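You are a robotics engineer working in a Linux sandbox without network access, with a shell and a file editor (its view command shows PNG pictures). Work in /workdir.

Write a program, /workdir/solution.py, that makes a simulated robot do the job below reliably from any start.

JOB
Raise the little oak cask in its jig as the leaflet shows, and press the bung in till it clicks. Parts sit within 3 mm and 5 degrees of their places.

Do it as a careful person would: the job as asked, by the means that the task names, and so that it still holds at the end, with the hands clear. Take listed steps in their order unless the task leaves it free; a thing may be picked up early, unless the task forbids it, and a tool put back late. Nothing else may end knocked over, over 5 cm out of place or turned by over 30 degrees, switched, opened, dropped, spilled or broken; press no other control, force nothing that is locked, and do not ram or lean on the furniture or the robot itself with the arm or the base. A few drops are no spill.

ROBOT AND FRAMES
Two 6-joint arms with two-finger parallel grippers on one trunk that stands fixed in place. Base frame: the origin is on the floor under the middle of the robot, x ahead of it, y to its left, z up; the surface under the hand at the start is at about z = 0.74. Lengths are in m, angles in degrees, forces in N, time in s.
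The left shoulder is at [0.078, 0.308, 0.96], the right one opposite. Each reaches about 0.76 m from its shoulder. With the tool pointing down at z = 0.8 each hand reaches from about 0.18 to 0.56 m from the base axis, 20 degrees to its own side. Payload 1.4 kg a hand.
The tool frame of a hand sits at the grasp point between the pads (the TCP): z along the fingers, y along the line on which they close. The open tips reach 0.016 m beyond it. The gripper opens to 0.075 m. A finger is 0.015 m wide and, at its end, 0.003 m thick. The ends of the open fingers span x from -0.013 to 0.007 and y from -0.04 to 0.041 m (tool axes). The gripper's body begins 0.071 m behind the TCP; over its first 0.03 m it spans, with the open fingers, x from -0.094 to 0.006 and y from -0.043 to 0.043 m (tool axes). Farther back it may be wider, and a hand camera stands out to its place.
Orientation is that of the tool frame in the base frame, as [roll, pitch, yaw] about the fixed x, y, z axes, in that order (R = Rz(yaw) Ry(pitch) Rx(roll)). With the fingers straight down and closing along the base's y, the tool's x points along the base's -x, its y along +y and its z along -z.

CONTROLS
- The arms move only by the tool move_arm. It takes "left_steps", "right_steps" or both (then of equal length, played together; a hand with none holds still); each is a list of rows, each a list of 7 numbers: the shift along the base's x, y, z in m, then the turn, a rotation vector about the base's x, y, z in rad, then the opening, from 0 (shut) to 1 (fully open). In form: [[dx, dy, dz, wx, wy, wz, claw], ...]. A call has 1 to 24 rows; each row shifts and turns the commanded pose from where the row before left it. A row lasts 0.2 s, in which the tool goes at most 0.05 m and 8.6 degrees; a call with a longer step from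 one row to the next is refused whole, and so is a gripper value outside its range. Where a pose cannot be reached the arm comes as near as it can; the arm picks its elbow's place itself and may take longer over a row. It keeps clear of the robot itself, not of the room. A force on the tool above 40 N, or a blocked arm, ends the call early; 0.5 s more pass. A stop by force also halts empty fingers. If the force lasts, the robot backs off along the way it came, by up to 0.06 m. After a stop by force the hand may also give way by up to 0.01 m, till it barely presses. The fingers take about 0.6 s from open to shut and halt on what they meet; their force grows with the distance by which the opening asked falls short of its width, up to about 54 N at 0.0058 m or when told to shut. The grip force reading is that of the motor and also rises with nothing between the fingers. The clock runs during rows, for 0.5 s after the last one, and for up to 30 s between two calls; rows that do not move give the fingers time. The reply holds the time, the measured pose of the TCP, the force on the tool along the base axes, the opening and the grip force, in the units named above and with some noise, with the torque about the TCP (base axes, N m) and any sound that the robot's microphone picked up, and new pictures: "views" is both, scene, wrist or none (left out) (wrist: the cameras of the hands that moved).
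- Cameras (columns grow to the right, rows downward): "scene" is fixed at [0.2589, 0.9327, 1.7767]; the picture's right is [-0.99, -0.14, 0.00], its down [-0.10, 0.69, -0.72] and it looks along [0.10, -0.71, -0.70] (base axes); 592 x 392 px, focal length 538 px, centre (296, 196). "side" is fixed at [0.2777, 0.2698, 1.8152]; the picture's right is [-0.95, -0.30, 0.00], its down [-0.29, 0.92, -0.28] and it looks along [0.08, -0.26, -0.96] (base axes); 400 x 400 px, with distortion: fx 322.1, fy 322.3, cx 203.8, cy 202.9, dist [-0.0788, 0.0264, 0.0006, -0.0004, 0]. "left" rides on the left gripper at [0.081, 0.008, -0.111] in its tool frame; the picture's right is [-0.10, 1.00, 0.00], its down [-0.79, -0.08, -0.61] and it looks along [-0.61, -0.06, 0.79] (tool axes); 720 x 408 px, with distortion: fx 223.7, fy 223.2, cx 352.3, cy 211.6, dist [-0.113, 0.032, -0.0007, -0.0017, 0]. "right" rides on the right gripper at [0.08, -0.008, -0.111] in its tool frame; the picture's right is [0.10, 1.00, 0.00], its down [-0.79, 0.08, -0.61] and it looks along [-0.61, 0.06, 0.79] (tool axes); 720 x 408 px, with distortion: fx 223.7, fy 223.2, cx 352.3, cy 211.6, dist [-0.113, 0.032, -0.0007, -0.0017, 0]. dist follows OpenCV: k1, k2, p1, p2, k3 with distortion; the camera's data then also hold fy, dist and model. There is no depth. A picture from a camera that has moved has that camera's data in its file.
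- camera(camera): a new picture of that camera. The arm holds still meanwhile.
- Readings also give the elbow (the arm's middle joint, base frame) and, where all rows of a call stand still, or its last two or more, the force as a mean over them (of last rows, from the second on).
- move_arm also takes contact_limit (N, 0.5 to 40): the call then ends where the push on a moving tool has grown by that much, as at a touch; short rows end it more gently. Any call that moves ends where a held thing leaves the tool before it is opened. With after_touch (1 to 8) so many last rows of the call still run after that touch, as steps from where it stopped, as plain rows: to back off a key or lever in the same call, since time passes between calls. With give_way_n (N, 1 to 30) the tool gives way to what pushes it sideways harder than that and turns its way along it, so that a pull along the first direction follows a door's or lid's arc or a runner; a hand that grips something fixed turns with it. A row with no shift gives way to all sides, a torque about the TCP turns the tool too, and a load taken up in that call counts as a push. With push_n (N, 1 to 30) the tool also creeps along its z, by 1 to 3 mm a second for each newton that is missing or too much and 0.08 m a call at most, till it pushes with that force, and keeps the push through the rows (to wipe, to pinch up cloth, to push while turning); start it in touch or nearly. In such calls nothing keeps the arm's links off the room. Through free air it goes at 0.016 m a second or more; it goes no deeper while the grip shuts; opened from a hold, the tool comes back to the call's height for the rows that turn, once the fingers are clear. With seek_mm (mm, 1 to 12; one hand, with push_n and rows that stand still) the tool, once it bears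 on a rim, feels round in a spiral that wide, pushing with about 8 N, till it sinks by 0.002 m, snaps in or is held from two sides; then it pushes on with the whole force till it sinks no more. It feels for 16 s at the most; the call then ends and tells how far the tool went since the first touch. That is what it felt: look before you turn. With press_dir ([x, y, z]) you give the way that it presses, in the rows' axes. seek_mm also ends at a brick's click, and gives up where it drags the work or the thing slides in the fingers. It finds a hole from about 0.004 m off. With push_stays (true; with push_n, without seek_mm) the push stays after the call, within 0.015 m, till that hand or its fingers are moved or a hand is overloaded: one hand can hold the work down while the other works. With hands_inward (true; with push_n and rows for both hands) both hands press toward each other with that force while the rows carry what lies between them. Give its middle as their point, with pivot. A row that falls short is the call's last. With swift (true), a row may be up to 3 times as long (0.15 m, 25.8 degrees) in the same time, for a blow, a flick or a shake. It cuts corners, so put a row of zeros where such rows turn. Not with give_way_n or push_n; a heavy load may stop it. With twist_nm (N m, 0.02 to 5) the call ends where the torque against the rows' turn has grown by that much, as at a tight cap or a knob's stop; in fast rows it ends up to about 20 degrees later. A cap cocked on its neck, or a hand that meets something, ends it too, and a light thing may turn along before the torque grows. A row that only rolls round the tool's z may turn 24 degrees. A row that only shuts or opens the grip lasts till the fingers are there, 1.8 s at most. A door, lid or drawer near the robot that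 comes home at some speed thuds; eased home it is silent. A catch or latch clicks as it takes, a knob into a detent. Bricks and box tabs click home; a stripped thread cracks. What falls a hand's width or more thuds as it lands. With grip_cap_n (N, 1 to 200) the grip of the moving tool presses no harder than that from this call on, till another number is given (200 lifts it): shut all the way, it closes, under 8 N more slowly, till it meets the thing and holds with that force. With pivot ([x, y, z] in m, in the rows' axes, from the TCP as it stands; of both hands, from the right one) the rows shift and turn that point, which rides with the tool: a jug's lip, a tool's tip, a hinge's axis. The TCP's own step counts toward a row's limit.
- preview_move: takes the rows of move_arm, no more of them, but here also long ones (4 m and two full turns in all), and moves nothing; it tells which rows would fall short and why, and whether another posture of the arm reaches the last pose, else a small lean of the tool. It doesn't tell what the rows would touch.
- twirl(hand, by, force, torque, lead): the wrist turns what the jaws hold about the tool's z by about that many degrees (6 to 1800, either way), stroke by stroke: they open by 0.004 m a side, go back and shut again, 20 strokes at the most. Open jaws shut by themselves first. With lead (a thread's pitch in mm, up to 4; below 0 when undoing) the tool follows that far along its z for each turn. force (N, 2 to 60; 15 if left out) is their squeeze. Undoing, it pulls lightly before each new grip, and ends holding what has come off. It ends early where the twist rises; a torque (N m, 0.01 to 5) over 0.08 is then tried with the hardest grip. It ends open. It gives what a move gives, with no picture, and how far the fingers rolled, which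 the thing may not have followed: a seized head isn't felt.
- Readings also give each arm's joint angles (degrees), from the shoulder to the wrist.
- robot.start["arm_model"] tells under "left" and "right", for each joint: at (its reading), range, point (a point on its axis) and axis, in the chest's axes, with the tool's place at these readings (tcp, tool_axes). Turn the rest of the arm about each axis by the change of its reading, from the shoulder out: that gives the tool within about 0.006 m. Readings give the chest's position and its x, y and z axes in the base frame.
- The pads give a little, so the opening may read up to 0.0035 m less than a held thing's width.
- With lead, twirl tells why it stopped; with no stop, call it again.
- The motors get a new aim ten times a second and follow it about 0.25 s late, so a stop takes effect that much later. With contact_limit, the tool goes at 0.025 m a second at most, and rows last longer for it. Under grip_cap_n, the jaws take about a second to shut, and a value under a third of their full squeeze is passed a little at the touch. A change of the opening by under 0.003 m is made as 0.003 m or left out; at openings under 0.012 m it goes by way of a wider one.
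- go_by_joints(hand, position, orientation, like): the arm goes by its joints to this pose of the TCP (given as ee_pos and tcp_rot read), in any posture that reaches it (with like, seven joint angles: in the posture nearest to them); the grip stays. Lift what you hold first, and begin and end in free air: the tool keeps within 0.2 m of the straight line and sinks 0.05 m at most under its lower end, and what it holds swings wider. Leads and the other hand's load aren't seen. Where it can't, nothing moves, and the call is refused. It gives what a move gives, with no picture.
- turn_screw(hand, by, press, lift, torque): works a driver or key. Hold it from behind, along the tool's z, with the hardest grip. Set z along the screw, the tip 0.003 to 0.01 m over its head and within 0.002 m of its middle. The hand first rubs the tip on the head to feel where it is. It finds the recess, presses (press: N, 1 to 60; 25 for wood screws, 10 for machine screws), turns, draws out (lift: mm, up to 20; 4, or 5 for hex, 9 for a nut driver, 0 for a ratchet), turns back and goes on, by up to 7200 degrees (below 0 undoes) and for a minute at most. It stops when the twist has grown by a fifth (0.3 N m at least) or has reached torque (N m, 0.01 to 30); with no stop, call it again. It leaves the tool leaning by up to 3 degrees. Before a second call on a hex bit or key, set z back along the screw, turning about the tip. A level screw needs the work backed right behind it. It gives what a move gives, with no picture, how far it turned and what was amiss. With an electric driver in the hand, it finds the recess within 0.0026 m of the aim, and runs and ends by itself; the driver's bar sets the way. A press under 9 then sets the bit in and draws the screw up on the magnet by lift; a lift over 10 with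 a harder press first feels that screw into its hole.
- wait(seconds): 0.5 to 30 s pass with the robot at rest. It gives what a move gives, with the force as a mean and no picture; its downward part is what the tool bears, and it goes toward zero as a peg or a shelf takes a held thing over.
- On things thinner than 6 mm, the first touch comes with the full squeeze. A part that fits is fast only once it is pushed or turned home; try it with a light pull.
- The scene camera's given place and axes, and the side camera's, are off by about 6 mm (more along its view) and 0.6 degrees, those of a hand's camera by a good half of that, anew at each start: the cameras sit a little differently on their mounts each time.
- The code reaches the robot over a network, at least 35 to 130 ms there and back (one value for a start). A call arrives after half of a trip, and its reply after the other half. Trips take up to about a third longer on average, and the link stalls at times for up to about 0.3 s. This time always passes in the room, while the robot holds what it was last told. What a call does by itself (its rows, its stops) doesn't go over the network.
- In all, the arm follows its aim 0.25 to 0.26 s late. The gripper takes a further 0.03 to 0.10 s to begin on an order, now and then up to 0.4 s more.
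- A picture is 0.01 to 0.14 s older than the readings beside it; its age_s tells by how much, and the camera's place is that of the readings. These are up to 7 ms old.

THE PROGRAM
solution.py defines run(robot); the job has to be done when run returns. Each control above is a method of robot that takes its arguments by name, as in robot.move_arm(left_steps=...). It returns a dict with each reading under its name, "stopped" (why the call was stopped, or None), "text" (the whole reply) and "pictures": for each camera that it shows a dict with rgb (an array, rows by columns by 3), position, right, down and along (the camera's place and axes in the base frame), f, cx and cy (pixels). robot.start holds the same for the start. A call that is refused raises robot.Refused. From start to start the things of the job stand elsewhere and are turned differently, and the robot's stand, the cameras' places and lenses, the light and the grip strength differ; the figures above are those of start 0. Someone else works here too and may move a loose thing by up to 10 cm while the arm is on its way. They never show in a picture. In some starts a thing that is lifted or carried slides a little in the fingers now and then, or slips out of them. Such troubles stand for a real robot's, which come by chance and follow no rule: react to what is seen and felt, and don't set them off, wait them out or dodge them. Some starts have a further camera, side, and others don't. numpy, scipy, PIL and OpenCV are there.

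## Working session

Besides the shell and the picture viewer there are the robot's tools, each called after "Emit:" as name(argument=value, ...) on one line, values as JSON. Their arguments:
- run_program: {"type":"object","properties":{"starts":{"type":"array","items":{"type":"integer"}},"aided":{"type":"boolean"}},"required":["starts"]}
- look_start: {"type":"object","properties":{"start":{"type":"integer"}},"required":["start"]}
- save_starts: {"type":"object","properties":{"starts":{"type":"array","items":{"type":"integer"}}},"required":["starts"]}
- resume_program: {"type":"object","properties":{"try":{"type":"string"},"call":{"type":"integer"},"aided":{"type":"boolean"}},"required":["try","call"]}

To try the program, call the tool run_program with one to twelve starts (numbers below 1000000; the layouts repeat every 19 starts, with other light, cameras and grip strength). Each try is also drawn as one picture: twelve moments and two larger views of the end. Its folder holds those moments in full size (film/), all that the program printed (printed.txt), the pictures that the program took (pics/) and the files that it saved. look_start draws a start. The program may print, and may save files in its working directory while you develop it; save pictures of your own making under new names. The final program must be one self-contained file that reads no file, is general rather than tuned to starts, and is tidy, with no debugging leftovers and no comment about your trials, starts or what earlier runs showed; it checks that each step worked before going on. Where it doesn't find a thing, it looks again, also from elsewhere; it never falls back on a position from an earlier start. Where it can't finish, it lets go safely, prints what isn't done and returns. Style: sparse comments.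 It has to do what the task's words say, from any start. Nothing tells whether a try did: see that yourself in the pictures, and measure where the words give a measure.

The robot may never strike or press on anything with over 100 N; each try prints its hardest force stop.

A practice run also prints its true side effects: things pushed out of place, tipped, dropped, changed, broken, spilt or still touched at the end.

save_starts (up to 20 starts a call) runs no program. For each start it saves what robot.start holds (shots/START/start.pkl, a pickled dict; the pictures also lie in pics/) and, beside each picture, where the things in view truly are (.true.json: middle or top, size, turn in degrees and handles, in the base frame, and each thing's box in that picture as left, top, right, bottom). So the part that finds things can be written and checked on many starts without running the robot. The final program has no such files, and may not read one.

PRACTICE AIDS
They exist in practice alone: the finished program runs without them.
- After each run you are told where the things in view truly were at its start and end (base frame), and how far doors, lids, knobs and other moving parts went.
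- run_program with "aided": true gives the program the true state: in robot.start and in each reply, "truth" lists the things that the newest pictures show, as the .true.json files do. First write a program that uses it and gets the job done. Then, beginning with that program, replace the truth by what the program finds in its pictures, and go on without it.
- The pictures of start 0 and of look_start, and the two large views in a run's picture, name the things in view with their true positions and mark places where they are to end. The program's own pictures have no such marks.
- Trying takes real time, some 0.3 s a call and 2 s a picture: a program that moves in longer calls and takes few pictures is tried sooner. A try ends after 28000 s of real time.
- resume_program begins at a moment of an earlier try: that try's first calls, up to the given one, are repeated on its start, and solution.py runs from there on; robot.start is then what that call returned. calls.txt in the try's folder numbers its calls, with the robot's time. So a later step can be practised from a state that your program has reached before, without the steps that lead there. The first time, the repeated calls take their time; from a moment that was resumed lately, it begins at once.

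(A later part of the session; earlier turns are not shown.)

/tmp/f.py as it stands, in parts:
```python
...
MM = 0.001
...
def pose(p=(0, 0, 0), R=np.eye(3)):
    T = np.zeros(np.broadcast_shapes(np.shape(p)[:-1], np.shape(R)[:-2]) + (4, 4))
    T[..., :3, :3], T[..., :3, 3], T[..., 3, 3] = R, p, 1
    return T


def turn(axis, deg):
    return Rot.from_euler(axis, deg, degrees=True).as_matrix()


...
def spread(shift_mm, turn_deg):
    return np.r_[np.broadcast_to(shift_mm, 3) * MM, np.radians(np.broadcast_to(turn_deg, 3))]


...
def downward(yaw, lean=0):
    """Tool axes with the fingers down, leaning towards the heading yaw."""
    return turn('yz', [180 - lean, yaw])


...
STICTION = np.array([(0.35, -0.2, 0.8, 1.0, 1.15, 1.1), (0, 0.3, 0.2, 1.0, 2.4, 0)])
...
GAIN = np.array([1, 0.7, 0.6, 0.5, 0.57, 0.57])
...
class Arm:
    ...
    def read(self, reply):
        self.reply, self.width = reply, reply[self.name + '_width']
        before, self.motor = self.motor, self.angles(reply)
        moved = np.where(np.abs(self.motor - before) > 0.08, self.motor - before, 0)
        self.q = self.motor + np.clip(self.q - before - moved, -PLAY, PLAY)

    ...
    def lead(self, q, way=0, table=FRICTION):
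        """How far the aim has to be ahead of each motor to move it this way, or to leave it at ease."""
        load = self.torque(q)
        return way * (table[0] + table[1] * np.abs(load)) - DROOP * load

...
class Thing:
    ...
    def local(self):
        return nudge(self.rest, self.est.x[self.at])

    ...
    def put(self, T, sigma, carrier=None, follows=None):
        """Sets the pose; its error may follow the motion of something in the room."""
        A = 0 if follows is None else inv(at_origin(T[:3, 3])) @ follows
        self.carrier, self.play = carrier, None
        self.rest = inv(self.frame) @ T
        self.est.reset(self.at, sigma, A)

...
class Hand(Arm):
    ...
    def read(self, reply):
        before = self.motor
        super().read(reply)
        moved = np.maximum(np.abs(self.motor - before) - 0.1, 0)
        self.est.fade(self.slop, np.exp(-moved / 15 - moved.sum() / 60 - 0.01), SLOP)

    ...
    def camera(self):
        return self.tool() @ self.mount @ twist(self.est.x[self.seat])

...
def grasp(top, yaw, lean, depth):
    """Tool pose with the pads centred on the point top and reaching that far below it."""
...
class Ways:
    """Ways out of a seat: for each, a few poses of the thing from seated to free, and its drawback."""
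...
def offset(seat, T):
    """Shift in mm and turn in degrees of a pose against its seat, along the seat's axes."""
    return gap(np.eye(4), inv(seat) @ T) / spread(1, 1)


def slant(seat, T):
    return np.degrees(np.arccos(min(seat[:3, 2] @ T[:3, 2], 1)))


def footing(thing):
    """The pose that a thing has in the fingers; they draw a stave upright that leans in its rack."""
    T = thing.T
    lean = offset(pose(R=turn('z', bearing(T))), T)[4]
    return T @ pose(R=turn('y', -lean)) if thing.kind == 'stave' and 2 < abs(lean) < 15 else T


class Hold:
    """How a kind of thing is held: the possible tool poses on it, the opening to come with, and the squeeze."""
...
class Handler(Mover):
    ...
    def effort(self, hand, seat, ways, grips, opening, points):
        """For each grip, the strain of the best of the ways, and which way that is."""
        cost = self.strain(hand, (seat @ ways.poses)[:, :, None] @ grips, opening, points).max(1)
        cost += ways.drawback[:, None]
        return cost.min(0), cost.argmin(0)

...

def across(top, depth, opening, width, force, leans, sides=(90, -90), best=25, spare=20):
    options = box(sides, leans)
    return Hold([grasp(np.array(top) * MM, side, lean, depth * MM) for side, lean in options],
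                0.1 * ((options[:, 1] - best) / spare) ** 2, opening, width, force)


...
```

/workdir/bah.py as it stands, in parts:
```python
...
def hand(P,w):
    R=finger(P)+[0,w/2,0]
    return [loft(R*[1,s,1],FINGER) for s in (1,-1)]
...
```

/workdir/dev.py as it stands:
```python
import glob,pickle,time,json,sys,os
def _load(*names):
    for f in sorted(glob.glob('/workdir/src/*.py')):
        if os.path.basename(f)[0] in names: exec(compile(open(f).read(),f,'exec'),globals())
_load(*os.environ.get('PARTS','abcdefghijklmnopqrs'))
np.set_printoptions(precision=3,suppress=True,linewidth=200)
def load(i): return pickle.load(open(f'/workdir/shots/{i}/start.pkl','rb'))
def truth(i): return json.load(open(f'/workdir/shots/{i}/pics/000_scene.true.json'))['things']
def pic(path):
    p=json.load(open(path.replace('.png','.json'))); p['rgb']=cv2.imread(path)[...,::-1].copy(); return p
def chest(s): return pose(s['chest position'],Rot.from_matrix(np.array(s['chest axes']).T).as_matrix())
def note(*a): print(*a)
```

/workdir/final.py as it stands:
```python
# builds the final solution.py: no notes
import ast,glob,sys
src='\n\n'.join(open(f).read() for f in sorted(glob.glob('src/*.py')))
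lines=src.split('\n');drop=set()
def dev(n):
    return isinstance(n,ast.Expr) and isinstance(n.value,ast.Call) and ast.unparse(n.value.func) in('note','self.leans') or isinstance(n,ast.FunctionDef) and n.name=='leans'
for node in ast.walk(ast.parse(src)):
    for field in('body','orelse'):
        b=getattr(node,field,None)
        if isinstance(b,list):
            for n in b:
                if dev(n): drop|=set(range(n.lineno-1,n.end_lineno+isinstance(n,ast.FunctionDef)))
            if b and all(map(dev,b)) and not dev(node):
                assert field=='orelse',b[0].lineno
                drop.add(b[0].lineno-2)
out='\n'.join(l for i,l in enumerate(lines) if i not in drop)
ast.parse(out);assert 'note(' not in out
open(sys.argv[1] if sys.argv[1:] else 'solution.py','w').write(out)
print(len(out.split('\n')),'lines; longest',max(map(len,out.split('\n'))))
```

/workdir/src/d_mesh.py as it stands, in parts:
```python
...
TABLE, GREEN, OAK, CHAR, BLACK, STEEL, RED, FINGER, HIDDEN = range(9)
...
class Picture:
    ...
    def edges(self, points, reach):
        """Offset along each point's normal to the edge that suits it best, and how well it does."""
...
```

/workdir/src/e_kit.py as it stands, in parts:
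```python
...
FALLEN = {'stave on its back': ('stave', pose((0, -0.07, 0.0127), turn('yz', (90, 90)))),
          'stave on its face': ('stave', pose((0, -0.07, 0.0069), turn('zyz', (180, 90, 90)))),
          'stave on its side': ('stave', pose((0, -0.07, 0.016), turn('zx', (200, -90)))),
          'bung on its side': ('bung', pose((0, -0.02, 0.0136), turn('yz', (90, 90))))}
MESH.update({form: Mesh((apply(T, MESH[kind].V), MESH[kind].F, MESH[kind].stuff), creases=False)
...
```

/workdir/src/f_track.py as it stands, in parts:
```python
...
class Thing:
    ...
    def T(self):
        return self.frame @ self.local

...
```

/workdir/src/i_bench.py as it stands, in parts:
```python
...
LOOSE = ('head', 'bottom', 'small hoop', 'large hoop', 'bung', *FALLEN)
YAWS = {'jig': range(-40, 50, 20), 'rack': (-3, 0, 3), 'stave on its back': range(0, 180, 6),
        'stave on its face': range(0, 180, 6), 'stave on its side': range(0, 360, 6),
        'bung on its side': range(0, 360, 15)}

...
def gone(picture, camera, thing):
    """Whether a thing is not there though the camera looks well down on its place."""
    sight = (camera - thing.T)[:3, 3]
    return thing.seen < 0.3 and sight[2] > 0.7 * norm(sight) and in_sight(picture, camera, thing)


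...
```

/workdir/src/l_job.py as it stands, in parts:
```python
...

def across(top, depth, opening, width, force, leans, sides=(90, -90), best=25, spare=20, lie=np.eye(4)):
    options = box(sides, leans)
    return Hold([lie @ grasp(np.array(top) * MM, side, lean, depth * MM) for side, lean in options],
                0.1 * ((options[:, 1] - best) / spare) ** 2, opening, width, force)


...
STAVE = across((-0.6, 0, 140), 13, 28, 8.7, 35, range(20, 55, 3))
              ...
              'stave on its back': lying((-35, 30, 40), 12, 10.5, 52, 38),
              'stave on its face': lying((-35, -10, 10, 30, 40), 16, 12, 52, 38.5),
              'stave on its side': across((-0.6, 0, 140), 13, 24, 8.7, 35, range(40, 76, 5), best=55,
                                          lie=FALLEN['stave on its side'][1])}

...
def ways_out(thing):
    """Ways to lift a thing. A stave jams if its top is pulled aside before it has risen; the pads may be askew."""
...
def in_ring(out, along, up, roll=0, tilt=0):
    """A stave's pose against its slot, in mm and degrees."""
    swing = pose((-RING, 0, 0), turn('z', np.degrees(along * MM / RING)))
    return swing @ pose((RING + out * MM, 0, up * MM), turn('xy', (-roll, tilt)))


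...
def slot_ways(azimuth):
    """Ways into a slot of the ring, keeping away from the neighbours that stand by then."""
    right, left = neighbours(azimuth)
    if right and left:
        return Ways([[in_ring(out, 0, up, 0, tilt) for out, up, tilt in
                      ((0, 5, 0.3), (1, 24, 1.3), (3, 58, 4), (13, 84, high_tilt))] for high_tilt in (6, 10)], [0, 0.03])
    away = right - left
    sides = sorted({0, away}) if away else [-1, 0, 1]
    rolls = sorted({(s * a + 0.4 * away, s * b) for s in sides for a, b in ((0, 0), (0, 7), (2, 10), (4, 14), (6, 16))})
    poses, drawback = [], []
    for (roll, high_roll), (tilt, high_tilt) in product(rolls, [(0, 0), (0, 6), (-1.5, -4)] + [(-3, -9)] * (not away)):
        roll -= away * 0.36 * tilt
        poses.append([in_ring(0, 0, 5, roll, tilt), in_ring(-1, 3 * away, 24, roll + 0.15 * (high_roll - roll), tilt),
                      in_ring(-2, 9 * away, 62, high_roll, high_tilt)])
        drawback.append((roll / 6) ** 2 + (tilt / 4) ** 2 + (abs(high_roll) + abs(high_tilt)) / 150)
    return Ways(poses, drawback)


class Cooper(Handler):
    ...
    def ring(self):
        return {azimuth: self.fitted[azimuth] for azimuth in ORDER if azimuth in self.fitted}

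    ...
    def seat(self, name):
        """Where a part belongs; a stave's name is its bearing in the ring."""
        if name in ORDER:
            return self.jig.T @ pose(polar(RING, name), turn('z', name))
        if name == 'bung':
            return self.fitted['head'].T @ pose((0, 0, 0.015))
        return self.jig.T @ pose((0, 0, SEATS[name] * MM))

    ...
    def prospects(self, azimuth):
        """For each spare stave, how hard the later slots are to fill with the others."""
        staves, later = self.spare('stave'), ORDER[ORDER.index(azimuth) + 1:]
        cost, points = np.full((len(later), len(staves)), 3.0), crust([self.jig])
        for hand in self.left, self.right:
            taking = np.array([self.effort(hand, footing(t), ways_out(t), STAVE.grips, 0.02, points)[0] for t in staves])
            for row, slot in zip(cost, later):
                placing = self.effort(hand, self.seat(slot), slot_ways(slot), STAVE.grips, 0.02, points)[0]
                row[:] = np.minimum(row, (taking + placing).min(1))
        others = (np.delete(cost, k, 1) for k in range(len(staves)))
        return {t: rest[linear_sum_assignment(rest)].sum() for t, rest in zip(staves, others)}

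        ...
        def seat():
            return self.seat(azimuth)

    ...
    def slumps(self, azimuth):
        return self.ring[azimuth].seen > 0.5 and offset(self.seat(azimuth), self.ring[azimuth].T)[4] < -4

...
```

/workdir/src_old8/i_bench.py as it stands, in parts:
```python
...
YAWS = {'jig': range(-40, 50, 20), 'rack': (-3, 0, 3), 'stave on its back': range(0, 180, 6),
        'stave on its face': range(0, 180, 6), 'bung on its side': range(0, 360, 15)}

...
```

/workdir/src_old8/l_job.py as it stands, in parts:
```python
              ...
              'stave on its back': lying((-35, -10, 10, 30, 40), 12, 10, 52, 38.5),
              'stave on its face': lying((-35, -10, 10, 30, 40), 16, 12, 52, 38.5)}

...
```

```bash
cd /workdir && cat src/d_mesh.py src/f_track.py; cat exp/inject.py; cat exp/devrun.py
```

```text
TABLE_Z = 0.74
TABLE, GREEN, OAK, CHAR, BLACK, STEEL, RED, FINGER, HIDDEN = range(9)
# Log colour of each material against the table's, and how much darker its upright faces are.
COLOUR = np.array([(0, 0, 0), (-0.76, -0.44, -0.38), (-0.04, -0.16, -0.3), (-1.0, -1.05, -1.1), (-1.02, -1.04, -1.04),
                   (-0.07, 0.04, 0.26), (-0.18, -0.8, -0.72), (-1.1, -1.1, -1.1), (0, 0, 0)])
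SHADE = np.outer([0, 0.34, 0.5, 0.2, 0.39, 0.53, 0.55, 0, 0], [0.85, 0.95, 1.25])
BACKDROPS = np.array([(0, 0, 0), (0, 0, 0), (0.1, 0.2, 0.4), (-0.85, -0.8, -0.6), (-0.85, -0.8, -0.6)])
CONTRAST = np.array([(1, 1, 1), (8, -8, 0), (3, 3, -6)])


class Mesh:
    """Closed triangle mesh that knows which two faces meet at each edge."""

    def __init__(self, *pieces, creases=True):
        starts = np.cumsum([0] + [len(p[0]) for p in pieces])
        self.V = np.vstack([p[0] for p in pieces])
        self.F = np.vstack([p[1] + s for p, s in zip(pieces, starts)])
        self.stuff = np.concatenate([p[2] for p in pieces])
        a, b, c = self.V[self.F.T]
        n = np.cross(b - a, c - a)
        self.N = n / (norm(n, axis=1)[:, None] + 1e-15)
        faces = {}
        for i, f in enumerate(self.F.tolist()):
            for k in range(3):
                faces.setdefault(tuple(sorted((f[k], f[k - 1]))), []).append(i)
        faces = {e: f for e, f in faces.items() if len(f) == 2}
        self.E, self.EF = np.array(list(faces)), np.array(list(faces.values()))
        sharp, border = np.einsum('ij,ij->i', *self.N[self.EF.T]) < 0.85, np.ptp(self.stuff[self.EF], axis=1) > 0
        self.drawn = border | (sharp & creases)
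        a, b = self.V[self.E[sharp | border].T]
        dots = np.vstack([a + (b - a) * t for t in np.linspace(0, 1, 13)])
        dots = dots[np.argsort(-dots[:, 2], kind='stable')]
        self.dots = dots[np.unique((dots / 0.006).round(), axis=0, return_index=True)[1]]


def ears(outline):
    """Triangles that fill a flat, possibly concave outline."""
    P = outline - outline.mean(0)
    normal = np.cross(P, np.roll(P, -1, 0)).sum(0)
    left, out = list(range(len(P))), []

    def area(a, b, c):
        return np.cross(P[b] - P[a], P[c] - P[a]) @ normal

    while len(left) > 3:
        corners = [(left[i - 2], left[i - 1], left[i]) for i in range(len(left))]
        free = [(a, b, c) for a, b, c in corners if area(a, b, c) > 1e-16 and not any(
            min(area(a, b, k), area(b, c, k), area(c, a, k)) > -1e-16 for k in left if k not in (a, b, c))]
        out.append(min(free or corners, key=lambda t: norm(P[t[0]] - P[t[2]])))
        left.remove(out[-1][1])
    return out + [tuple(left)]


def loft(rings, stuff, ring=False):
    """Skin over a stack of outlines, closed into a ring or by a cap at both ends."""
    rings = np.array(rings, float)
    n, m = rings.shape[:2]
    stuff = np.broadcast_to(stuff, m)
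    F, S = [], []
    for i in range(n if ring else n - 1):
        for k in range(m):
            a, b = i * m + k, i * m + (k + 1) % m
            c, d = (i + 1) % n * m + (k + 1) % m, (i + 1) % n * m + k
            F += [(a, b, c), (a, c, d)]
            S += [stuff[k]] * 2
    if not ring:
        for a, b, c in ears(rings[0]):
            F += [(a, c, b), tuple((n - 1) * m + np.array([a, b, c]))]
            S += [stuff[0]] * 2
    V, F = rings.reshape(-1, 3), np.array(F)
    if np.linalg.det(V[F] - V.mean(0)).sum() < 0:
        F = F[:, ::-1]
    return V, F, np.array(S)


def lathe(profile, stuff, n=48):
    a = np.arange(n) * 2 * np.pi / n
    return loft([[(r * np.cos(t), r * np.sin(t), z) for r, z in profile] for t in a], stuff, ring=True)


def moved(piece, T):
    return apply(T, piece[0]), piece[1], piece[2]


class Lens:
    def __init__(self, pic):
        self.f = np.array([pic['f'], pic.get('fy', pic['f'])])
        self.c = np.array([pic['cx'], pic['cy']])
        self.k = np.array(pic.get('dist', [0] * 5), float)
        self.size = np.array(pic['rgb'].shape[1::-1])

    def pixels(self, X):
        z = np.maximum(X[..., 2], 1e-3)
        x, y = X[..., 0] / z, X[..., 1] / z
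        k1, k2, p1, p2, k3 = self.k
        r = x * x + y * y
        g = 1 + r * (k1 + r * (k2 + r * k3))
        return np.stack([x * g + 2 * p1 * x * y + p2 * (r + 2 * x * x),
                         y * g + 2 * p2 * x * y + p1 * (r + 2 * y * y)], -1) * self.f + self.c

    def rays(self, uv):
        uv = np.array(uv, float).reshape(-1, 1, 2)
        K = np.array([[self.f[0], 0, self.c[0]], [0, self.f[1], self.c[1]], [0, 0, 1]])
        n = cv2.undistortPointsIter(uv, K, self.k, None, None, (1, 25, 0)) if len(uv) else uv
        return np.c_[n.reshape(-1, 2), np.ones(len(n))]

    def inside(self, uv, margin):
        return np.all((uv > margin) & (uv < self.size - 1 - margin), -1)


def camera_pose(pic):
    axes = np.array([pic['right'], pic['down'], pic['along']], float).T
    return pose(pic['position'], Rot.from_matrix(axes).as_matrix())


class Scene:
    """Meshes at their poses, as one camera sees them."""

    def __init__(self, lens, camera, placed):
        self.lens, self.camera, self.placed, self.front = lens, camera, [], []
        faces = []
        for i, (mesh, T) in enumerate(placed):
            C = inv(camera) @ T
            front = np.einsum('ij,ij->i', mesh.N, inv(C)[:3, 3] - mesh.V[mesh.F[:, 0]]) > 0
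            P = apply(C, mesh.V)[mesh.F]
            keep = front & (P[..., 2].min(1) > 0.008) & (np.abs(np.linalg.det(P)) > 1e-15)
            faces.append((P[keep], mesh.stuff[keep], mesh.N[keep] @ T[2, :3], np.full(keep.sum(), i)))
            self.placed.append((mesh, C))
            self.front.append(front)
        P, stuff, up, owner = map(np.concatenate, zip(*faces))
        self.stuff, self.up, self.owner = np.r_[stuff, TABLE], np.r_[up, 1], np.r_[owner, -1]
        flat = (P[..., :2] / P[..., 2:]).astype('f4')
        self.low, self.high = flat.min(1), flat.max(1)
        self.solve = inv(P.transpose(0, 2, 1))

    def cast(self, rays):
        """Depth at which each ray (z = 1) first meets a face, and that face; -1 is the background."""
        depth, face = np.full(len(rays), np.inf), np.full(len(rays), -1)
        order = np.argsort(rays[:, 0])
        for part in np.array_split(order, len(order) // 150 + 1) if len(order) else []:
            xy = rays[part, :2].astype('f4')
            near = np.flatnonzero(((self.high >= xy.min(0)) & (self.low <= xy.max(0))).all(1))
            (x, y), lo, hi = xy.T[:, :, None], self.low[near], self.high[near]
            i, j = np.nonzero((x >= lo[:, 0]) & (x <= hi[:, 0]) & (y >= lo[:, 1]) & (y <= hi[:, 1]))
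            i, j = part[i], near[j]
            w = np.einsum('nij,nj->ni', self.solve[j], rays[i])
            hit = w.min(1) >= 0
            z = 1 / w[hit].sum(1)
            far_first = np.argsort(-z)
            i = i[hit][far_first]
            depth[i], face[i] = z[far_first], j[hit][far_first]
        return depth, face

    def outline(self, index, spacing=3.0):
        """Points on the visible edges of one mesh, with the step in colour to be expected across each."""
        mesh, C = self.placed[index]
        front = self.front[index][mesh.EF]
        edges = np.flatnonzero((front[:, 0] != front[:, 1]) | (front.all(1) & mesh.drawn))
        ends = apply(C, mesh.V[mesh.E[edges]])
        uv = self.lens.pixels(ends)
        ok = (ends[..., 2].min(1) > 0.015) & self.lens.inside(uv, -80).all(1)
        edges, uv = edges[ok], uv[ok]
        length = np.r_[0, np.cumsum(norm(uv[:, 1] - uv[:, 0], axis=1))]
        at = np.arange(spacing / 2, length[-1], spacing)
        k = np.searchsorted(length, at) - 1
        edge, t = edges[k], ((at - length[k]) / (length[k + 1] - length[k]))[:, None]
        a, b = mesh.V[mesh.E[edge].T]
        X = a + (b - a) * t
        P = apply(C, X)
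        uv = self.lens.pixels(P)
        d = self.lens.pixels(apply(C, X + (b - a) * 0.01)) - uv
        normal = d[:, ::-1] * [1, -1] / (norm(d, axis=1)[:, None] + 1e-12)
        ok = self.lens.inside(uv, 4)
        ok[ok] = self.cast(P[ok] / P[ok, 2:])[0] > P[ok, 2] - 4e-4
        rise = apply(self.camera, P)[:, 2] - self.camera[2, 3]
        high = self.camera[2, 3] + rise - TABLE_Z > -0.07 * rise / norm(P, axis=1)
        out = select(dict(X=X, uv=uv, normal=normal, high=high, edge=edge, t=t), ok)
        beside = out['uv'][:, None] + out['normal'][:, None] * np.array([[-2.6], [-0.7], [0.7], [2.6]])
        face = self.cast(self.lens.rays(beside))[1].reshape(-1, 4)
        stuff = self.stuff[face]
        shade = SHADE[stuff] * (np.maximum(self.up[face], -0.2)[..., None] - 1)
        backdrop = ((stuff == TABLE) & out['high'][:, None])[..., None]
        colours = np.array([COLOUR[stuff] + shade * dim + backdrop * behind
                            for dim, behind in zip((1, 0.2, 0.6, 1, 0.2), BACKDROPS)])
        steps = np.einsum('k,vnkc->nvc', [-0.8, -0.2, 0.2, 0.8], colours)
        share = np.einsum('nkc,nc->nk', np.diff(colours[0], axis=1), steps[:, 0])
        rival = np.abs(share[:, ::2]).max(1)
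        steps = steps @ CONTRAST.T
        out['step'], out['lone'], out['border'] = steps[:, 0], share[:, 1] > 2 * rival, stuff[:, 1] != stuff[:, 2]
        mirrored = steps[:, :1] * np.where((stuff == BLACK).any(1)[:, None, None], (1, 0, 0), 1)
        steps = np.concatenate([steps, mirrored], 1)
        out['steps'] = np.where(norm(steps, axis=2, keepdims=True) > 0.7, steps, steps[:, :1])
        clear = (share[:, 1] > 0.8 * rival) & (norm(out['step'], axis=1) > 0.7)
        return select(out, clear & (stuff != HIDDEN).all(1))


def select(points, keep):
    return {k: v[keep] for k, v in points.items()}


def sample(image, uv):
    uv = uv.astype('f4')
    return cv2.remap(image, uv[..., 0], uv[..., 1], cv2.INTER_LINEAR, borderMode=cv2.BORDER_REPLICATE)


def likeness(seen, expected):
    """How well steps in colour match the expected ones, from 0 to 1."""
    size = norm(expected, axis=-1)
    along = (seen * expected).sum(-1) / size
    astray = np.sqrt(np.maximum((seen * seen).sum(-1) - along ** 2, 0))
    return np.clip((along - 0.6 * astray) / (0.6 * size), 0, 1)


class Picture:
    def __init__(self, pic):
        self.lens = Lens(pic)
        self.rgb = cv2.GaussianBlur(pic['rgb'].astype('f4'), (0, 0), 0.6)
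        self.tone = np.log(self.rgb + 12) @ CONTRAST.T.astype('f4')

    def edges(self, points, reach):
        """Offset along each point's normal to the edge that suits it best, and how well it does."""
        offsets = np.arange(-np.ceil(reach) - 2, np.ceil(reach) + 2.1, 0.5)
        n = points['normal'][:, None]
        uv = points['uv'][:, None] + n * offsets[:, None]
        rgb = sum(sample(self.rgb, uv + n[..., ::-1] * [s, -s]) for s in (-1, 0, 1)) / 3
        tone = np.log(rgb + 12) @ CONTRAST.T
        suits = likeness((tone[:, 8:] - tone[:, :-8])[:, None], points['steps'][:, :, None]).max(1)
        slope = rgb[:, 2:] - rgb[:, :-2]
        step = rgb[:, 8:] - rgb[:, :-8]
        step /= norm(step, axis=2, keepdims=True) + 1e-6
        a, b, c = ((slope[:, k:slope.shape[1] - 6 + k] * step).sum(2) for k in (2, 3, 4))
        merit = ((b >= a) & (b > c)) * suits * np.sqrt(np.maximum(b, 0)) * np.exp(-(offsets[4:-4] / reach) ** 2)
        k = np.arange(len(merit)), merit.argmax(1)
        fine = 0.25 * (a[k] - c[k]) / np.minimum(a[k] - 2 * b[k] + c[k], -1e-6)
        return offsets[4:-4][k[1]] + np.clip(fine, -0.5, 0.5), suits[k] * (merit[k] > 0)
def at_origin(p):
    """Turns a shift and turn about the point p into the same motion about the origin."""
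    A = np.eye(6)
    A[:3, 3:] = np.cross(p, np.eye(3)).T
    return A


def both(R):
    return np.kron(np.eye(2), R)


class Filter:
    """Everything that is estimated, as one vector with its covariance."""

    def __init__(self):
        self.x, self.P = np.zeros(0), np.zeros((0, 0))

    def add(self, sigma):
        n, k = len(self.x), len(sigma)
        self.x, self.P = np.pad(self.x, (0, k)), np.pad(self.P, (0, k))
        self.reset(slice(n, n + k), sigma)
        return slice(n, n + k)

    def reset(self, at, sigma, follows=0):
        """Begins some values anew; their errors may follow those of the others."""
        A = np.eye(len(self.x))
        A[at] = follows
        self.x[at], self.P = 0, A @ self.P @ A.T
        self.loosen(at, sigma)

    def loosen(self, at, sigma):
        self.P[at, at] += np.diag(np.square(sigma))

    def fade(self, at, keep, sigma):
        self.x[at] *= keep
        self.P[at] *= keep[:, None]
        self.P[:, at] *= keep
        self.loosen(at, sigma * np.sqrt(1 - keep ** 2))


class Thing:
    """A part or fixture. Its pose is kept in the frame of what carries it: a hand, the jig or else the room."""

    def __init__(self, est, kind, T, sigma):
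        self.est, self.kind, self.mesh = est, kind, MESH[kind]
        self.rest, self.carrier, self.play, self.at = T, None, None, est.add(sigma)
        self.seen, self.shown = 0.0, 0

    @property
    def held(self):
        return isinstance(self.carrier, Arm)

    @property
    def hidden(self):
        return self.shown < 10

    @property
    def frame(self):
        return self.carrier.T if self.carrier else np.eye(4)

    @property
    def local(self):
        return nudge(self.rest, self.est.x[self.at])

    @property
    def T(self):
        return self.frame @ self.local

    def put(self, T, sigma, carrier=None, follows=None):
        """Sets the pose; its error may follow the motion of something in the room."""
        A = 0 if follows is None else inv(at_origin(T[:3, 3])) @ follows
        self.carrier, self.play = carrier, None
        self.rest = inv(self.frame) @ T
        self.est.reset(self.at, sigma, A)

    def seat(self, T, play, carrier):
        """Takes it to lie in a seat, which it can leave only by the given play."""
        self.put(T, play, carrier)
        self.play = play

    def shake(self, sigma):
        """Allows for its having moved: about its origin, or while it is held about the pads and the tool's axes."""
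        B = at_origin(-self.local[:3, 3] * self.held) * sigma
        self.est.P[self.at, self.at] += B @ B.T

    def stir(self):
        """Allows for what it may have done between two pictures."""
        if self.play is not None:
            self.est.fade(self.at, np.full(6, 0.9), self.play)
        else:
            self.shake(spread(0.15, 0.3) if self.held else spread([0.4, 0.4, 0.1], 0.3))

    def motion(self):
        J = self.carrier.motion() if self.carrier else np.zeros((6, len(self.est.x)))
        J[:, self.at] = at_origin(self.T[:3, 3]) @ both(self.frame[:3, :3])
        return J


class Fingers:
    kind = 'fingers'

    def __init__(self, hand):
        self.mesh, self.T, self.motion = hand_mesh(hand.width), hand.tool(), hand.motion


def pixel_gradient(lens, camera, points, T):
    """How far each edge point moves along its normal for a small motion of its body."""
    X = apply(T, points['X'])
    P = apply(inv(camera), X)
    uv = lens.pixels(P)
    G = np.stack([((lens.pixels(P + 1e-6 * e) - uv) * points['normal']).sum(1) for e in camera[:3, :3]], 1) / 1e-6
    return np.c_[G, np.cross(X, G)], ((uv - points['uv']) * points['normal']).sum(1)


def suit(tone, uv, normal, step, beside):
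    return likeness(sample(tone, uv + beside * normal) - sample(tone, uv - beside * normal), step).mean(-1)


def hunt(picture, camera, mesh, start, half, step=0.003, few=50):
    """The best shift of a mesh on a level plane, up to half each way, and how well it suits the picture there."""
    points = Scene(picture.lens, camera, [(mesh, start)]).outline(0)
    if len(points['X']) < 12:
        return 0.0, start
    points = select(points, np.linspace(0, len(points['X']) - 1, few).astype(int))
    span = np.arange(-half, half + step / 2, step)
    shifts = box(span, span, [0])
    X = apply(inv(camera) @ start, points['X']) + (shifts @ camera[:3, :3])[:, None]
    merit = suit(picture.tone, picture.lens.pixels(X.astype('f4')), points['normal'], points['step'], 2)
    return merit.max(), pose(shifts[merit.argmax()]) @ start


def search(est, hand, picture, things, others=()):
    """Moves the estimate, as far as the first thing's place is in doubt, to where the edges suit the picture best."""
    camera, rng = hand.camera(), np.random.default_rng(0)
    scene = Scene(picture.lens, camera, [(b.mesh, b.T) for b in list(things) + list(others)])
    motions = [thing.motion() - hand.camera_motion() for thing in things]
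    w, U = np.linalg.eigh(motions[0] @ est.P @ motions[0].T)
    basis = est.P @ motions[0].T @ U / np.sqrt(w + 1e-12)
    found = []
    for i, (thing, J) in enumerate(zip(things, motions)):
        points = scene.outline(i, 4.0)
        X = apply(thing.T, points['X'])
        shifts = [J[:3] @ b + np.cross(J[3:] @ b, X) for b in basis.T]
        found.append((apply(inv(camera), X), np.stack(shifts, 1) @ camera[:3, :3], points['normal'], points['step']))
    X, shifts, normal, step = map(np.concatenate, zip(*found))
    if len(X) < 10:
        return 0.0
    tries, width = np.zeros((1, 6)), 1.3
    for count, beside, few in ((3000, 4, 120), (1200, 3, 200), (600, 2, 300), (300, 1.5, 300)):
        k = slice(None, None, len(X) // few + 1)
        tries = np.r_[tries, tries[rng.integers(len(tries), size=count)] + width * rng.normal(size=(count, 6))]
        uv = picture.lens.pixels(X[k] + np.tensordot(tries, shifts[k], (1, 1)))
        tone = cv2.GaussianBlur(picture.tone, (0, 0), beside / 3)
        merit = suit(tone, uv, normal[k], step[k], beside) - 0.002 * (tries ** 2).sum(1)
        tries, width = tries[np.argsort(-merit)[:count // 60]], width * 0.35
    est.x = est.x + basis @ tries[0]
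    return merit.max()


def align(est, hand, picture, things, others=(), rough=False):
    """Corrects the estimate so that the things' edges lie on the picture's; the others only hide them."""
    x0, P = est.x.copy(), est.P
    if rough:
        search(est, hand, picture, things, others)
    for limit in (7, 4, 2.5, 2):
        bodies = list(things) + list(others)
        camera = hand.camera()
        scene = Scene(picture.lens, camera, [(b.mesh, b.T) for b in bodies])
        found, widest = [], 0
        for i, thing in enumerate(things):
            points = scene.outline(i)
            thing.points, thing.shown, thing.seen = points, len(points['X']), 0.0
            if thing.shown > 5:
                J = thing.motion() - hand.camera_motion()
                G = pixel_gradient(picture.lens, camera, points, thing.T)[0]
                doubt = np.sqrt(np.percentile(np.einsum('ni,ij,nj->n', G, J @ P @ J.T, G), 80))
                reach = min(limit, 2 + 2.5 * doubt)
                offset, suits = picture.edges(points, reach)
                thing.seen = np.average(np.minimum(2 * suits, 1) * (np.abs(offset) < 1.3), weights=points['border'] + 0.1)
                found.append((thing, J, G, offset, suits * np.where(points['lone'], 1, 0.3), reach))
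        step, total = np.zeros(len(x0)), np.zeros_like(P)
        for scale in (0.7, 0.4, 0.3):
            total, pull = np.zeros_like(P), np.zeros(len(x0))
            for thing, J, G, offset, weight, reach in found:
                w = weight / (1 + ((offset - G @ (J @ step)) / (scale * reach)) ** 2) ** 2 / (0.5 + 0.15 * reach) ** 2
                A = at_origin(thing.T[:3, 3]) * spread(0.12, 0.1)
                H = G.T @ (G * w[:, None])
                soften = inv(np.eye(6) + H @ A @ A.T)
                total += J.T @ soften @ H @ J
                pull += J.T @ soften @ G.T @ (w * offset)
            step = np.linalg.solve(np.eye(len(x0)) + P @ total, P @ pull + x0 - est.x)
        est.x = est.x + step
    after = np.linalg.solve(np.eye(len(x0)) + P @ total, P)
    est.P = (after + after.T) / 2
# practice only: lets go of a part on the way, to try the recovery
DROPS={};RNG=[None]
_bring=Cooper.bring;_follow=Arm.follow;ARMED=[None]
def bring(self,hand,seat,ways):
    if RNG[0] is None: RNG[0]=np.random.default_rng(int(abs(self.left.robot.start['left_ee_pos'][0])*1e4))
    key=len(self.fitted)
    if hand.held.kind in DROP_KINDS and key not in DROPS: DROPS[key]=1;ARMED[0]=hand
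    try: return _bring(self,hand,seat,ways)
    finally: ARMED[0]=None
def follow(self,path,rest=3,**o):
    if ARMED[0] is self:
        ARMED[0]=None;P=np.array([self.tool(q)[:3,3] for q in path]);ok=np.flatnonzero(norm(P[:,:2]-(.54,-.05),axis=1)>.14)
        if len(ok)>2:
            k=RNG[0].integers(2,max(4,ok[-1]//2));_follow(self,path[:k+1],0);self.fingers(self.hold.opening);self.lost=True;note('inject',self.held.T[:3,3]*1000)
            raise Halted('injected drop')
    return _follow(self,path,rest,**o)
Cooper.bring=bring;Arm.follow=follow
DROP_KINDS=('stave',)
import pickle,time,sys,types,traceback,os
np.set_printoptions(precision=1,suppress=True,linewidth=250)
LOG=[];NOTE=[];SHOTS=[];BASE=[0]
RESUME=None;UNTIL=99
def note(*a):
    NOTE.append((BASE[0]+len(LOG),)+a);open('notes.txt','a').write(' '.join([str(BASE[0]+len(LOG))]+['%.4g'%v if isinstance(v,float) else str(v) for v in a])+'\n')
def logged(robot):
    def wrap_(f):
        def g(**k):
            r=f(**k);LOG.append((k,{a:b for a,b in r.items() if a not in('pictures','text') }));return r
        return g
    robot.move_arm=wrap_(robot.move_arm)
_update=Bench.update
def update(self,hand,picture,things,rough=False):
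    _update(self,hand,picture,things,rough)
    SHOTS.append((BASE[0]+len(LOG),hand.name,hand.camera(),hand.tool(),hand.width,[(t.kind,t.T,t.seen,t.shown,t.held) for t in self.things+[t for t in things if t not in self.things]]))
Bench.update=update
_tap=Arm.tap;TAPS=[]
def tap(self,change):
    q,m=self.q,self.motor;_tap(self,change);TAPS.append((BASE[0]+len(LOG),self.name,q,change,self.q-q,self.motor-m))
Arm.tap=tap
_regain=Bench.regain
def regain(self,hand,picture,thing,sigma):
    _regain(self,hand,picture,thing,sigma)
    SHOTS.append((BASE[0]+len(LOG),hand.name,hand.camera(),hand.tool(),hand.width,[(t.kind,t.T,t.seen,t.shown,t.held) for t in self.things]))
Bench.regain=regain
class Un(pickle.Unpickler):
    def find_class(s,m,n): return globals()[n] if n in globals() and m.split('.')[0] not in('numpy','builtins','scipy') else super().find_class(m,n)
    def persistent_load(s,k): return s.robot if k=='robot' else s.robot.start if k=='reply' else MESH[k]
def save(job,robot,name):
    if not hasattr(sys.modules.get(__name__),'Cooper'): sys.modules[__name__]=types.SimpleNamespace(**globals())
    class P(pickle.Pickler):
        def persistent_id(s,o):
            if o is robot: return 'robot'
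            if o is job.left.reply or o is job.right.reply: return 'reply'
            if isinstance(o,Mesh): return next((k for k,m in MESH.items() if m is o),None)
    P(open(name,'wb')).dump((BASE[0]+len(LOG),job))
def run(robot):
    logged(robot);first=0
    if RESUME:
        u=Un(open(f'/workdir/runs/{RESUME[0]}/state{RESUME[1]}.pkl','rb'));u.robot=robot;BASE[0],job=u.load();first=RESUME[1]
    else: job=Cooper(robot)
    try:
        for k,(f,a) in enumerate([(job.attempt,(Cooper.take_stock,'kit'))]+[(job.fit,s) for s in STEPS]):
            if first<=k<UNTIL:
                save(job,robot,f'state{k}.pkl');note('STEP',k,a[1:2],round(time.process_time()));f(*a)
            elif k==UNTIL: save(job,robot,f'state{k}.pkl');note('STEP',k)
    except Exception as e:
        save(job,robot,'state99.pkl');note('FAIL',repr(e),[(f.name,f.lineno) for f in traceback.extract_tb(e.__traceback__)][1:]);print(k,repr(e))
    finally:
        if UNTIL==99: job.withdraw()
        pickle.dump((SHOTS,LOG,NOTE),open('log.pkl','wb'));pickle.dump(TAPS,open('taps.pkl','wb'))
```

```bash
cd /workdir && cp -r src src_old9 && python3 - <<'E'
import re
def sub(f,a,b):
    s=open(f).read();assert s.count(a)==1,(f,a,s.count(a));open(f,'w').write(s.replace(a,b))
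sub('src/l_job.py',"""52, 38.5),
              'stave on its side': across((-0.6, 0, 140), 13, 24, 8.7, 35, range(40, 76, 5), best=55,
                                          lie=FALLEN['stave on its side'][1])}""","""52, 38.5)}""")
sub('src/l_job.py',", best=25, spare=20, lie=np.eye(4)):",", best=25, spare=20):")
sub('src/l_job.py',"Hold([lie @ grasp(np.array(top)","Hold([grasp(np.array(top)")
sub('src/e_kit.py',"""          'stave on its side': ('stave', pose((0, -0.07, 0.016), turn('zx', (200, -90)))),
""","")
sub('src/i_bench.py',"""range(0, 180, 6), 'stave on its side': range(0, 360, 6),
        'bung on its side'""","""range(0, 180, 6), 'bung on its side'""")
E
python3 final.py /tmp/f.py; awk 'length>120{print FILENAME": "FNR": "$0}' /tmp/f.py
```

```text
1950 lines; longest 137
/tmp/f.py: 134:         q = [heading * hand, q2, q3, pitch - self.slant[2] - q2 - q3, -np.arcsin((z * side).sum(-1)) * hand, roll * hand]
/tmp/f.py: 262:         kick, rest = before + self.lead(goal, way, STICTION) + way * (size / GAIN + self.kick[side]), goal + self.lead(goal)
/tmp/f.py: 574:     body = [[(x, y * (0.032 + max(width / 2, 0.025)), z) for x, y in [(-0.094, -1), (0.013, -1), (0.013, 1), (-0.094, 1)]]
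/tmp/f.py: 781:                 thing.seen = np.average(np.minimum(2 * suits, 1) * (np.abs(offset) < 1.3), weights=points['border'] + 0.1)
/tmp/f.py: 1108:             self.things = [t for t in self.things if t.kind not in LOOSE or t.carrier or not gone(picture, hand.camera(), t)]
/tmp/f.py: 1216:         tools = np.array([pose(at - d * downward(h, 90 - e)[:, 2], downward(h, 90 - e - up)) for h, e, up, d in options])
/tmp/f.py: 1249:         for distance, turn_by, elevation in (0.2 if self.lost == 'bung' else 0.36, 0, 68), (0.36, 25, 60), (0.36, -25, 75):
/tmp/f.py: 1514:                       ((0, 5, 0.3), (1, 24, 1.3), (3, 58, 4), (13, 84, high_tilt))] for high_tilt in (6, 10)], [0, 0.03])
/tmp/f.py: 1670:             taking = np.array([self.effort(hand, footing(t), ways_out(t), STAVE.grips, 0.02, points)[0] for t in staves])
/tmp/f.py: 1686:                 along = np.clip(np.mean([offset(self.seat(a), self.ring[a].T @ pose((0, 0, 0.05)))[1] for a in beside]), -2, 2)
/tmp/f.py: 1717:         """Makes sure that a stave stands. One that leans into the cask is drawn back, one that hangs high pressed down."""
/tmp/f.py: 1720:             if not tries and stave.seen >= least_seen and not self.slumps(azimuth) and abs(offset(self.seat(azimuth), stave.T)[2]) < 2.5:
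/tmp/f.py: 1745:         """Level pose on the staves' tops, in the middle of the smallest circle round them at that height, and its radius."""
/tmp/f.py: 1788:             thing.put(seat @ pose((0, 0, room * MM), thing.local[:3, :3]), spread([1.5, 1.5, 0.7 * room], [4, 4, 0]), self.jig)
```

```bash
cd /workdir && python3 - <<'E'
def sub(f,a,b):
    s=open(f).read();assert s.count(a)==1,(f,a,s.count(a));open(f,'w').write(s.replace(a,b))
sub('src/b_chain.py',"""        q = [heading * hand, q2, q3, pitch - self.slant[2] - q2 - q3, -np.arcsin((z * side).sum(-1)) * hand, roll * hand]
""","""        q4, q5 = pitch - self.slant[2] - q2 - q3, -np.arcsin((z * side).sum(-1))
        q = [heading * hand, q2, q3, q4, q5 * hand, roll * hand]
""")
sub('src/c_arm.py',"""        kick, rest = before + self.lead(goal, way, STICTION) + way * (size / GAIN + self.kick[side]), goal + self.lead(goal)
""","""        kick = before + self.lead(goal, way, STICTION) + way * (size / GAIN + self.kick[side])
        rest = goal + self.lead(goal)
""")
sub('src/e_kit.py',"""    body = [[(x, y * (0.032 + max(width / 2, 0.025)), z) for x, y in [(-0.094, -1), (0.013, -1), (0.013, 1), (-0.094, 1)]]
            for z in (-0.13, -0.052)]
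""","""    y = 0.032 + max(width / 2, 0.025)
    body = [[(-0.094, -y, z), (0.013, -y, z), (0.013, y, z), (-0.094, y, z)] for z in (-0.13, -0.052)]
""")
sub('src/f_track.py',"""                thing.seen = np.average(np.minimum(2 * suits, 1) * (np.abs(offset) < 1.3), weights=points['border'] + 0.1)
""","""                matches = np.minimum(2 * suits, 1) * (np.abs(offset) < 1.3)
                thing.seen = np.average(matches, weights=points['border'] + 0.1)
""")
sub('src/i_bench.py',"""            self.things = [t for t in self.things if t.kind not in LOOSE or t.carrier or not gone(picture, hand.camera(), t)]
""","""            self.things = [t for t in self.things
                           if t.kind not in LOOSE or t.carrier or not gone(picture, hand.camera(), t)]
""")
sub('src/j_move.py',"""        tools = np.array([pose(at - d * downward(h, 90 - e)[:, 2], downward(h, 90 - e - up)) for h, e, up, d in options])
        tools = tools @ pose(-hand.mount[:3, 3])
""","""        eyes = [pose(at - d * downward(h, 90 - e)[:, 2], downward(h, 90 - e - up)) for h, e, up, d in options]
        tools = np.array(eyes) @ pose(-hand.mount[:3, 3])
""")
sub('src/j_move.py',"""        for distance, turn_by, elevation in (0.2 if self.lost == 'bung' else 0.36, 0, 68), (0.36, 25, 60), (0.36, -25, 75):
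""","""        close = 0.2 if self.lost == 'bung' else 0.36
        for distance, turn_by, elevation in (close, 0, 68), (0.36, 25, 60), (0.36, -25, 75):
""")
sub('src/l_job.py',"""        return Ways([[in_ring(out, 0, up, 0, tilt) for out, up, tilt in
                      ((0, 5, 0.3), (1, 24, 1.3), (3, 58, 4), (13, 84, high_tilt))] for high_tilt in (6, 10)], [0, 0.03])
""","""        low = [in_ring(out, 0, up, 0, tilt) for out, up, tilt in ((0, 5, 0.3), (1, 24, 1.3), (3, 58, 4))]
        return Ways([low + [in_ring(13, 0, 84, 0, tilt)] for tilt in (6, 10)], [0, 0.03])
""")
sub('src/l_job.py',"""            taking = np.array([self.effort(hand, footing(t), ways_out(t), STAVE.grips, 0.02, points)[0] for t in staves])
""","""            taking = [self.effort(hand, footing(t), ways_out(t), STAVE.grips, 0.02, points)[0] for t in staves]
""")
sub('src/l_job.py',"(taking + placing).min(1))","(placing + taking).min(1))")
sub('src/l_job.py',"""                along = np.clip(np.mean([offset(self.seat(a), self.ring[a].T @ pose((0, 0, 0.05)))[1] for a in beside]), -2, 2)
""","""                shifts = [offset(self.seat(a), self.ring[a].T @ pose((0, 0, 0.05)))[1] for a in beside]
                along = np.clip(np.mean(shifts), -2, 2)
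""")
sub('src/l_job.py','''"""Makes sure that a stave stands. One that leans into the cask is drawn back, one that hangs high pressed down."""
        stave = self.ring[azimuth]
        for tries in range(4):
            if not tries and stave.seen >= least_seen and not self.slumps(azimuth) and abs(offset(self.seat(azimuth), stave.T)[2]) < 2.5:
                return
''','''"""Makes sure that a stave stands. One that leans in is drawn back, one that hangs high is pressed down."""
        stave = self.ring[azimuth]
        if stave.seen >= least_seen and not self.slumps(azimuth) and abs(offset(self.seat(azimuth), stave.T)[2]) < 2.5:
            return
        for _ in range(4):
''')
sub('src/l_job.py','''"""Level pose on the staves' tops, in the middle of the smallest circle round them at that height, and its radius."""''',
 '''"""The smallest circle round the staves at that height: a level pose on their tops, and its radius."""''')
sub('src/l_job.py',"""            thing.put(seat @ pose((0, 0, room * MM), thing.local[:3, :3]), spread([1.5, 1.5, 0.7 * room], [4, 4, 0]), self.jig)
""","""            hanging = seat @ pose((0, 0, room * MM), thing.local[:3, :3])
            thing.put(hanging, spread([1.5, 1.5, 0.7 * room], [4, 4, 0]), self.jig)
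""")
sub('src/f_track.py',"        found, widest = [], 0\n","        found = []\n")
E
python3 final.py /tmp/f.py; awk 'length>120{print FILENAME": "FNR": "$0}' /tmp/f.py
python3 - <<'E'
# unused names
import ast,re
s=open('/tmp/f.py').read();t=ast.parse(s)
from collections import Counter
loads=Counter(n.id for n in ast.walk(t) if isinstance(n,ast.Name) and isinstance(n.ctx,ast.Load))+Counter(n.attr for n in ast.walk(t) if isinstance(n,ast.Attribute) and isinstance(n.ctx,ast.Load))
for n in ast.walk(t):
    if isinstance(n,(ast.FunctionDef,ast.ClassDef)) and not loads[n.name] and not n.name.startswith('__'): print('def',n.name)
    if isinstance(n,ast.Attribute) and isinstance(n.ctx,ast.Store) and not loads[n.attr]: print('attr',n.attr,n.lineno)
for f in ast.walk(t):
    if isinstance(f,ast.FunctionDef):
        L={n.id for n in ast.walk(f) if isinstance(n,ast.Name) and isinstance(n.ctx,ast.Load)}
        for n in ast.walk(f):
            if isinstance(n,ast.Name) and isinstance(n.ctx,ast.Store) and n.id not in L and n.id!='_': print('local',f.name,n.id)
        for a in f.args.args:
            if a.arg not in L and a.arg not in('self','_'): print('arg',f.name,a.arg)
for n in t.body:
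    if isinstance(n,ast.Assign):
        for m in ast.walk(n):
            if isinstance(m,ast.Name) and isinstance(m.ctx,ast.Store) and not loads[m.id]: print('global',m.id)
E
```

```text
1957 lines; longest 120
def run
```

```bash
cd /workdir && grep -n "\.points\|\['edge'\]\|\['t'\]\|\.owner\|\['high'\]\|\.rgb\b\|\.home\b\|\.reply\b" src/*.py | cut -c1-170; grep -ln "\.points\|\['edge'\]\|\.owner" *.py exp/*.py
```

```text
src/c_arm.py:27:        self.reply, self.width, self.opening = robot.start, robot.start[name + '_width'], OPEN
src/c_arm.py:41:        self.reply, self.width = reply, reply[self.name + '_width']
src/c_arm.py:61:        self.aim, self.doubt = self.reading(self.reply), np.diag(spread(2, 0.4) ** 2)
src/c_arm.py:141:        return Picture(self.reply['pictures'][self.name])
src/d_mesh.py:131:        self.stuff, self.up, self.owner = np.r_[stuff, TABLE], np.r_[up, 1], np.r_[owner, -1]
src/d_mesh.py:182:        backdrop = ((stuff == TABLE) & out['high'][:, None])[..., None]
src/d_mesh.py:217:        self.rgb = cv2.GaussianBlur(pic['rgb'].astype('f4'), (0, 0), 0.6)
src/d_mesh.py:218:        self.tone = np.log(self.rgb + 12) @ CONTRAST.T.astype('f4')
src/d_mesh.py:225:        rgb = sum(sample(self.rgb, uv + n[..., ::-1] * [s, -s]) for s in (-1, 0, 1)) / 3
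src/f_track.py:172:            thing.points, thing.shown, thing.seen = points, len(points['X']), 0.0
src/h_room.py:6:        self.corners = hull.points[hull.vertices]
src/k_grip.py:98:        home = thing.home = footing(thing)
src/l_job.py:417:                    note('press', force, hand.reply[hand.name + '_ft_force'], hand.T[:3, 3] * 1000, hand.motor, hand.heard)
src/l_job.py:478:                note('dropped', thing.kind, thing.T[:3, 3] * 1000, thing.home[:3, 3] * 1000)
src/l_job.py:482:                    thing.put(thing.home, spread([3, 3, 0.2], [2, 3, 4]))
src/l_job.py:518:                    self.set_down(hand, level_ways(hand.held.home @ alike(hand.held.kind), 2, 25, 55))
ba.py
bah.py
calib.py
calib0.py
fit.py
fit3.py
see.py
solution.py
vis.py
```

```bash
cd /workdir && cat see.py | head -50
```

```text
# see.py run calls [focus kind[:dz] | -] [f] [cols] [nodraw]
from zv import *
class Un(pickle.Unpickler):
    robot=None
    def find_class(s,m,n): return globals()[n] if n in globals() and m.split('.')[0] not in('numpy','builtins','scipy') else super().find_class(m,n)
    def persistent_load(s,k): return None if k in('robot','reply') else MESH[k]
def folder(r): return glob.glob(f'runs/{r}*')[0]
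def state(r,k): return Un(open(f'{folder(r)}/state{k}.pkl','rb')).load()[1]
def shots(r):
    S,L,N=pickle.load(open(folder(r)+'/log.pkl','rb'));return {s[0]:s for s in S if len(s[5])>1},L,N
def picture(r,n,h,S=None):
    fs=sorted(glob.glob(f'{folder(r)}/pics/*_{h}.png'),key=lambda f:int(os.path.basename(f).split('_')[0]))[1:];ns=[k for k in S if S[k][1]==h];return pic(fs[len(fs)-len(ns)+ns.index(n)])
def true(L,n,base=0):
    t=L[n-1-base][1].get('truth') or [];return t['things'] if isinstance(t,dict) else t
MID={'stave':(.004,0,.07),'bung':(0,0,.014),'head':(0,0,.0145),'bottom':(0,0,.017),'small hoop':(0,0,.008),'large hoop':(0,0,.007)}
def error(L,s,t):
    c=apply(t[1],MID[t[0]]);m=[x for x in true(L,s[0]) if t[0] in x['name']]
    if not m: return np.full(3,np.nan),None
    x=min(m,key=lambda x:norm(c-x['centre']));return (c-x['centre'])*1000,x
def bodies(s):
    th=[]
    for k,T,*_ in s[5]: th.append(Still(MESH[k],T));th[-1].kind=k
    f=Still(hand_mesh(s[4]),s[3]);f.kind='fingers';return th+[f]
def rounded(v):
    v=np.array(v,float)[...,:6];return np.concatenate([v[...,:3].round(4),np.radians(np.degrees(v[...,3:]).round(2))],-1)
if __name__=='__main__':
    a=sys.argv+[None]*5;r=a[1];S,L,N=shots(r);ims=[];cols=int(a[5] or 3)
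    for n in eval('['+a[2]+']'):
        n=max(k for k in S if k<=n);s=S[n];p=picture(r,n,s[1],S);th=bodies(s)
        if a[3] in(None,'-'):
            sc=Scene(Lens(p),s[2],[(t.mesh,t.T) for t in th])
            for i,t in enumerate(th): t.points=sc.outline(i)
            im=overlay(p,th[:-1],1.0)
        else:
            k,_,d=a[3].partition(':');T=s[3] if k=='tool' else next(t[1] for t in s[5] if t[4]) if k=='held' else min((t[1] for t in s[5] if t[0].startswith(k)),key=lambda T:norm((T-s[3])[:3,3]))
            d=eval(d or '0');im=zoomed(p,s[2],th,apply(T,np.array(d if np.ndim(d) else (0,0,d))*MM),float(a[4] or 700),draw=not a[6])
        cv2.putText(im,str(n),(4,16),0,.6,(0,255,0),2);ims.append(im)
    grid(ims,cols)
```

```bash
cd /workdir && python3 - <<'E'
def sub(f,a,b):
    s=open(f).read();assert s.count(a)==1,(f,a,s.count(a));open(f,'w').write(s.replace(a,b))
sub('src/f_track.py',"thing.points, thing.shown, thing.seen = points, len(points['X']), 0.0","thing.shown, thing.seen = len(points['X']), 0.0")
sub('src/d_mesh.py',"""        for i, (mesh, T) in enumerate(placed):
            C = inv""","""        for mesh, T in placed:
            C = inv""")
sub('src/d_mesh.py',", mesh.N[keep] @ T[2, :3], np.full(keep.sum(), i)))",", mesh.N[keep] @ T[2, :3]))")
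sub('src/d_mesh.py',"""        P, stuff, up, owner = map(np.concatenate, zip(*faces))
        self.stuff, self.up, self.owner = np.r_[stuff, TABLE], np.r_[up, 1], np.r_[owner, -1]""","""        P, stuff, up = map(np.concatenate, zip(*faces))
        self.stuff, self.up = np.r_[stuff, TABLE], np.r_[up, 1]""")
sub('src/d_mesh.py',"high=high, edge=edge, t=t)","high=high)")
sub('src/d_mesh.py',"""        edge, t = edges[k], ((at - length[k]) / (length[k + 1] - length[k]))[:, None]
        a, b = mesh.V[mesh.E[edge].T]""","""        t = ((at - length[k]) / (length[k + 1] - length[k]))[:, None]
        a, b = mesh.V[mesh.E[edges[k]].T]""")
E
grep -n "edge\|owner" zv.py dev.py | head; export OMP_NUM_THREADS=1; python3 see.py 030_start20 300 2>&1 | tail -3; python3 final.py; cp solution.py /tmp/final_033.py; ls runs | grep 030
```

```text
zv.py:11:            d,s=pc.edges(o,2);P=apply(inv(cam)@t.T,o['X'])@R;uv=P[:,:2]/P[:,2:]*f+np.array(size)/2
    def folder(r): return glob.glob(f'runs/{r}*')[0]
                          ~~~~~~~~~~~~~~~~~~~~~~~^^^
IndexError: list index out of range
1957 lines; longest 120
030_start22
030_start27
030_start29
030_start30
030_start31
030_start32
030_start33
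030_start36
030_start45
030_start48
030_start49
030_start55
```

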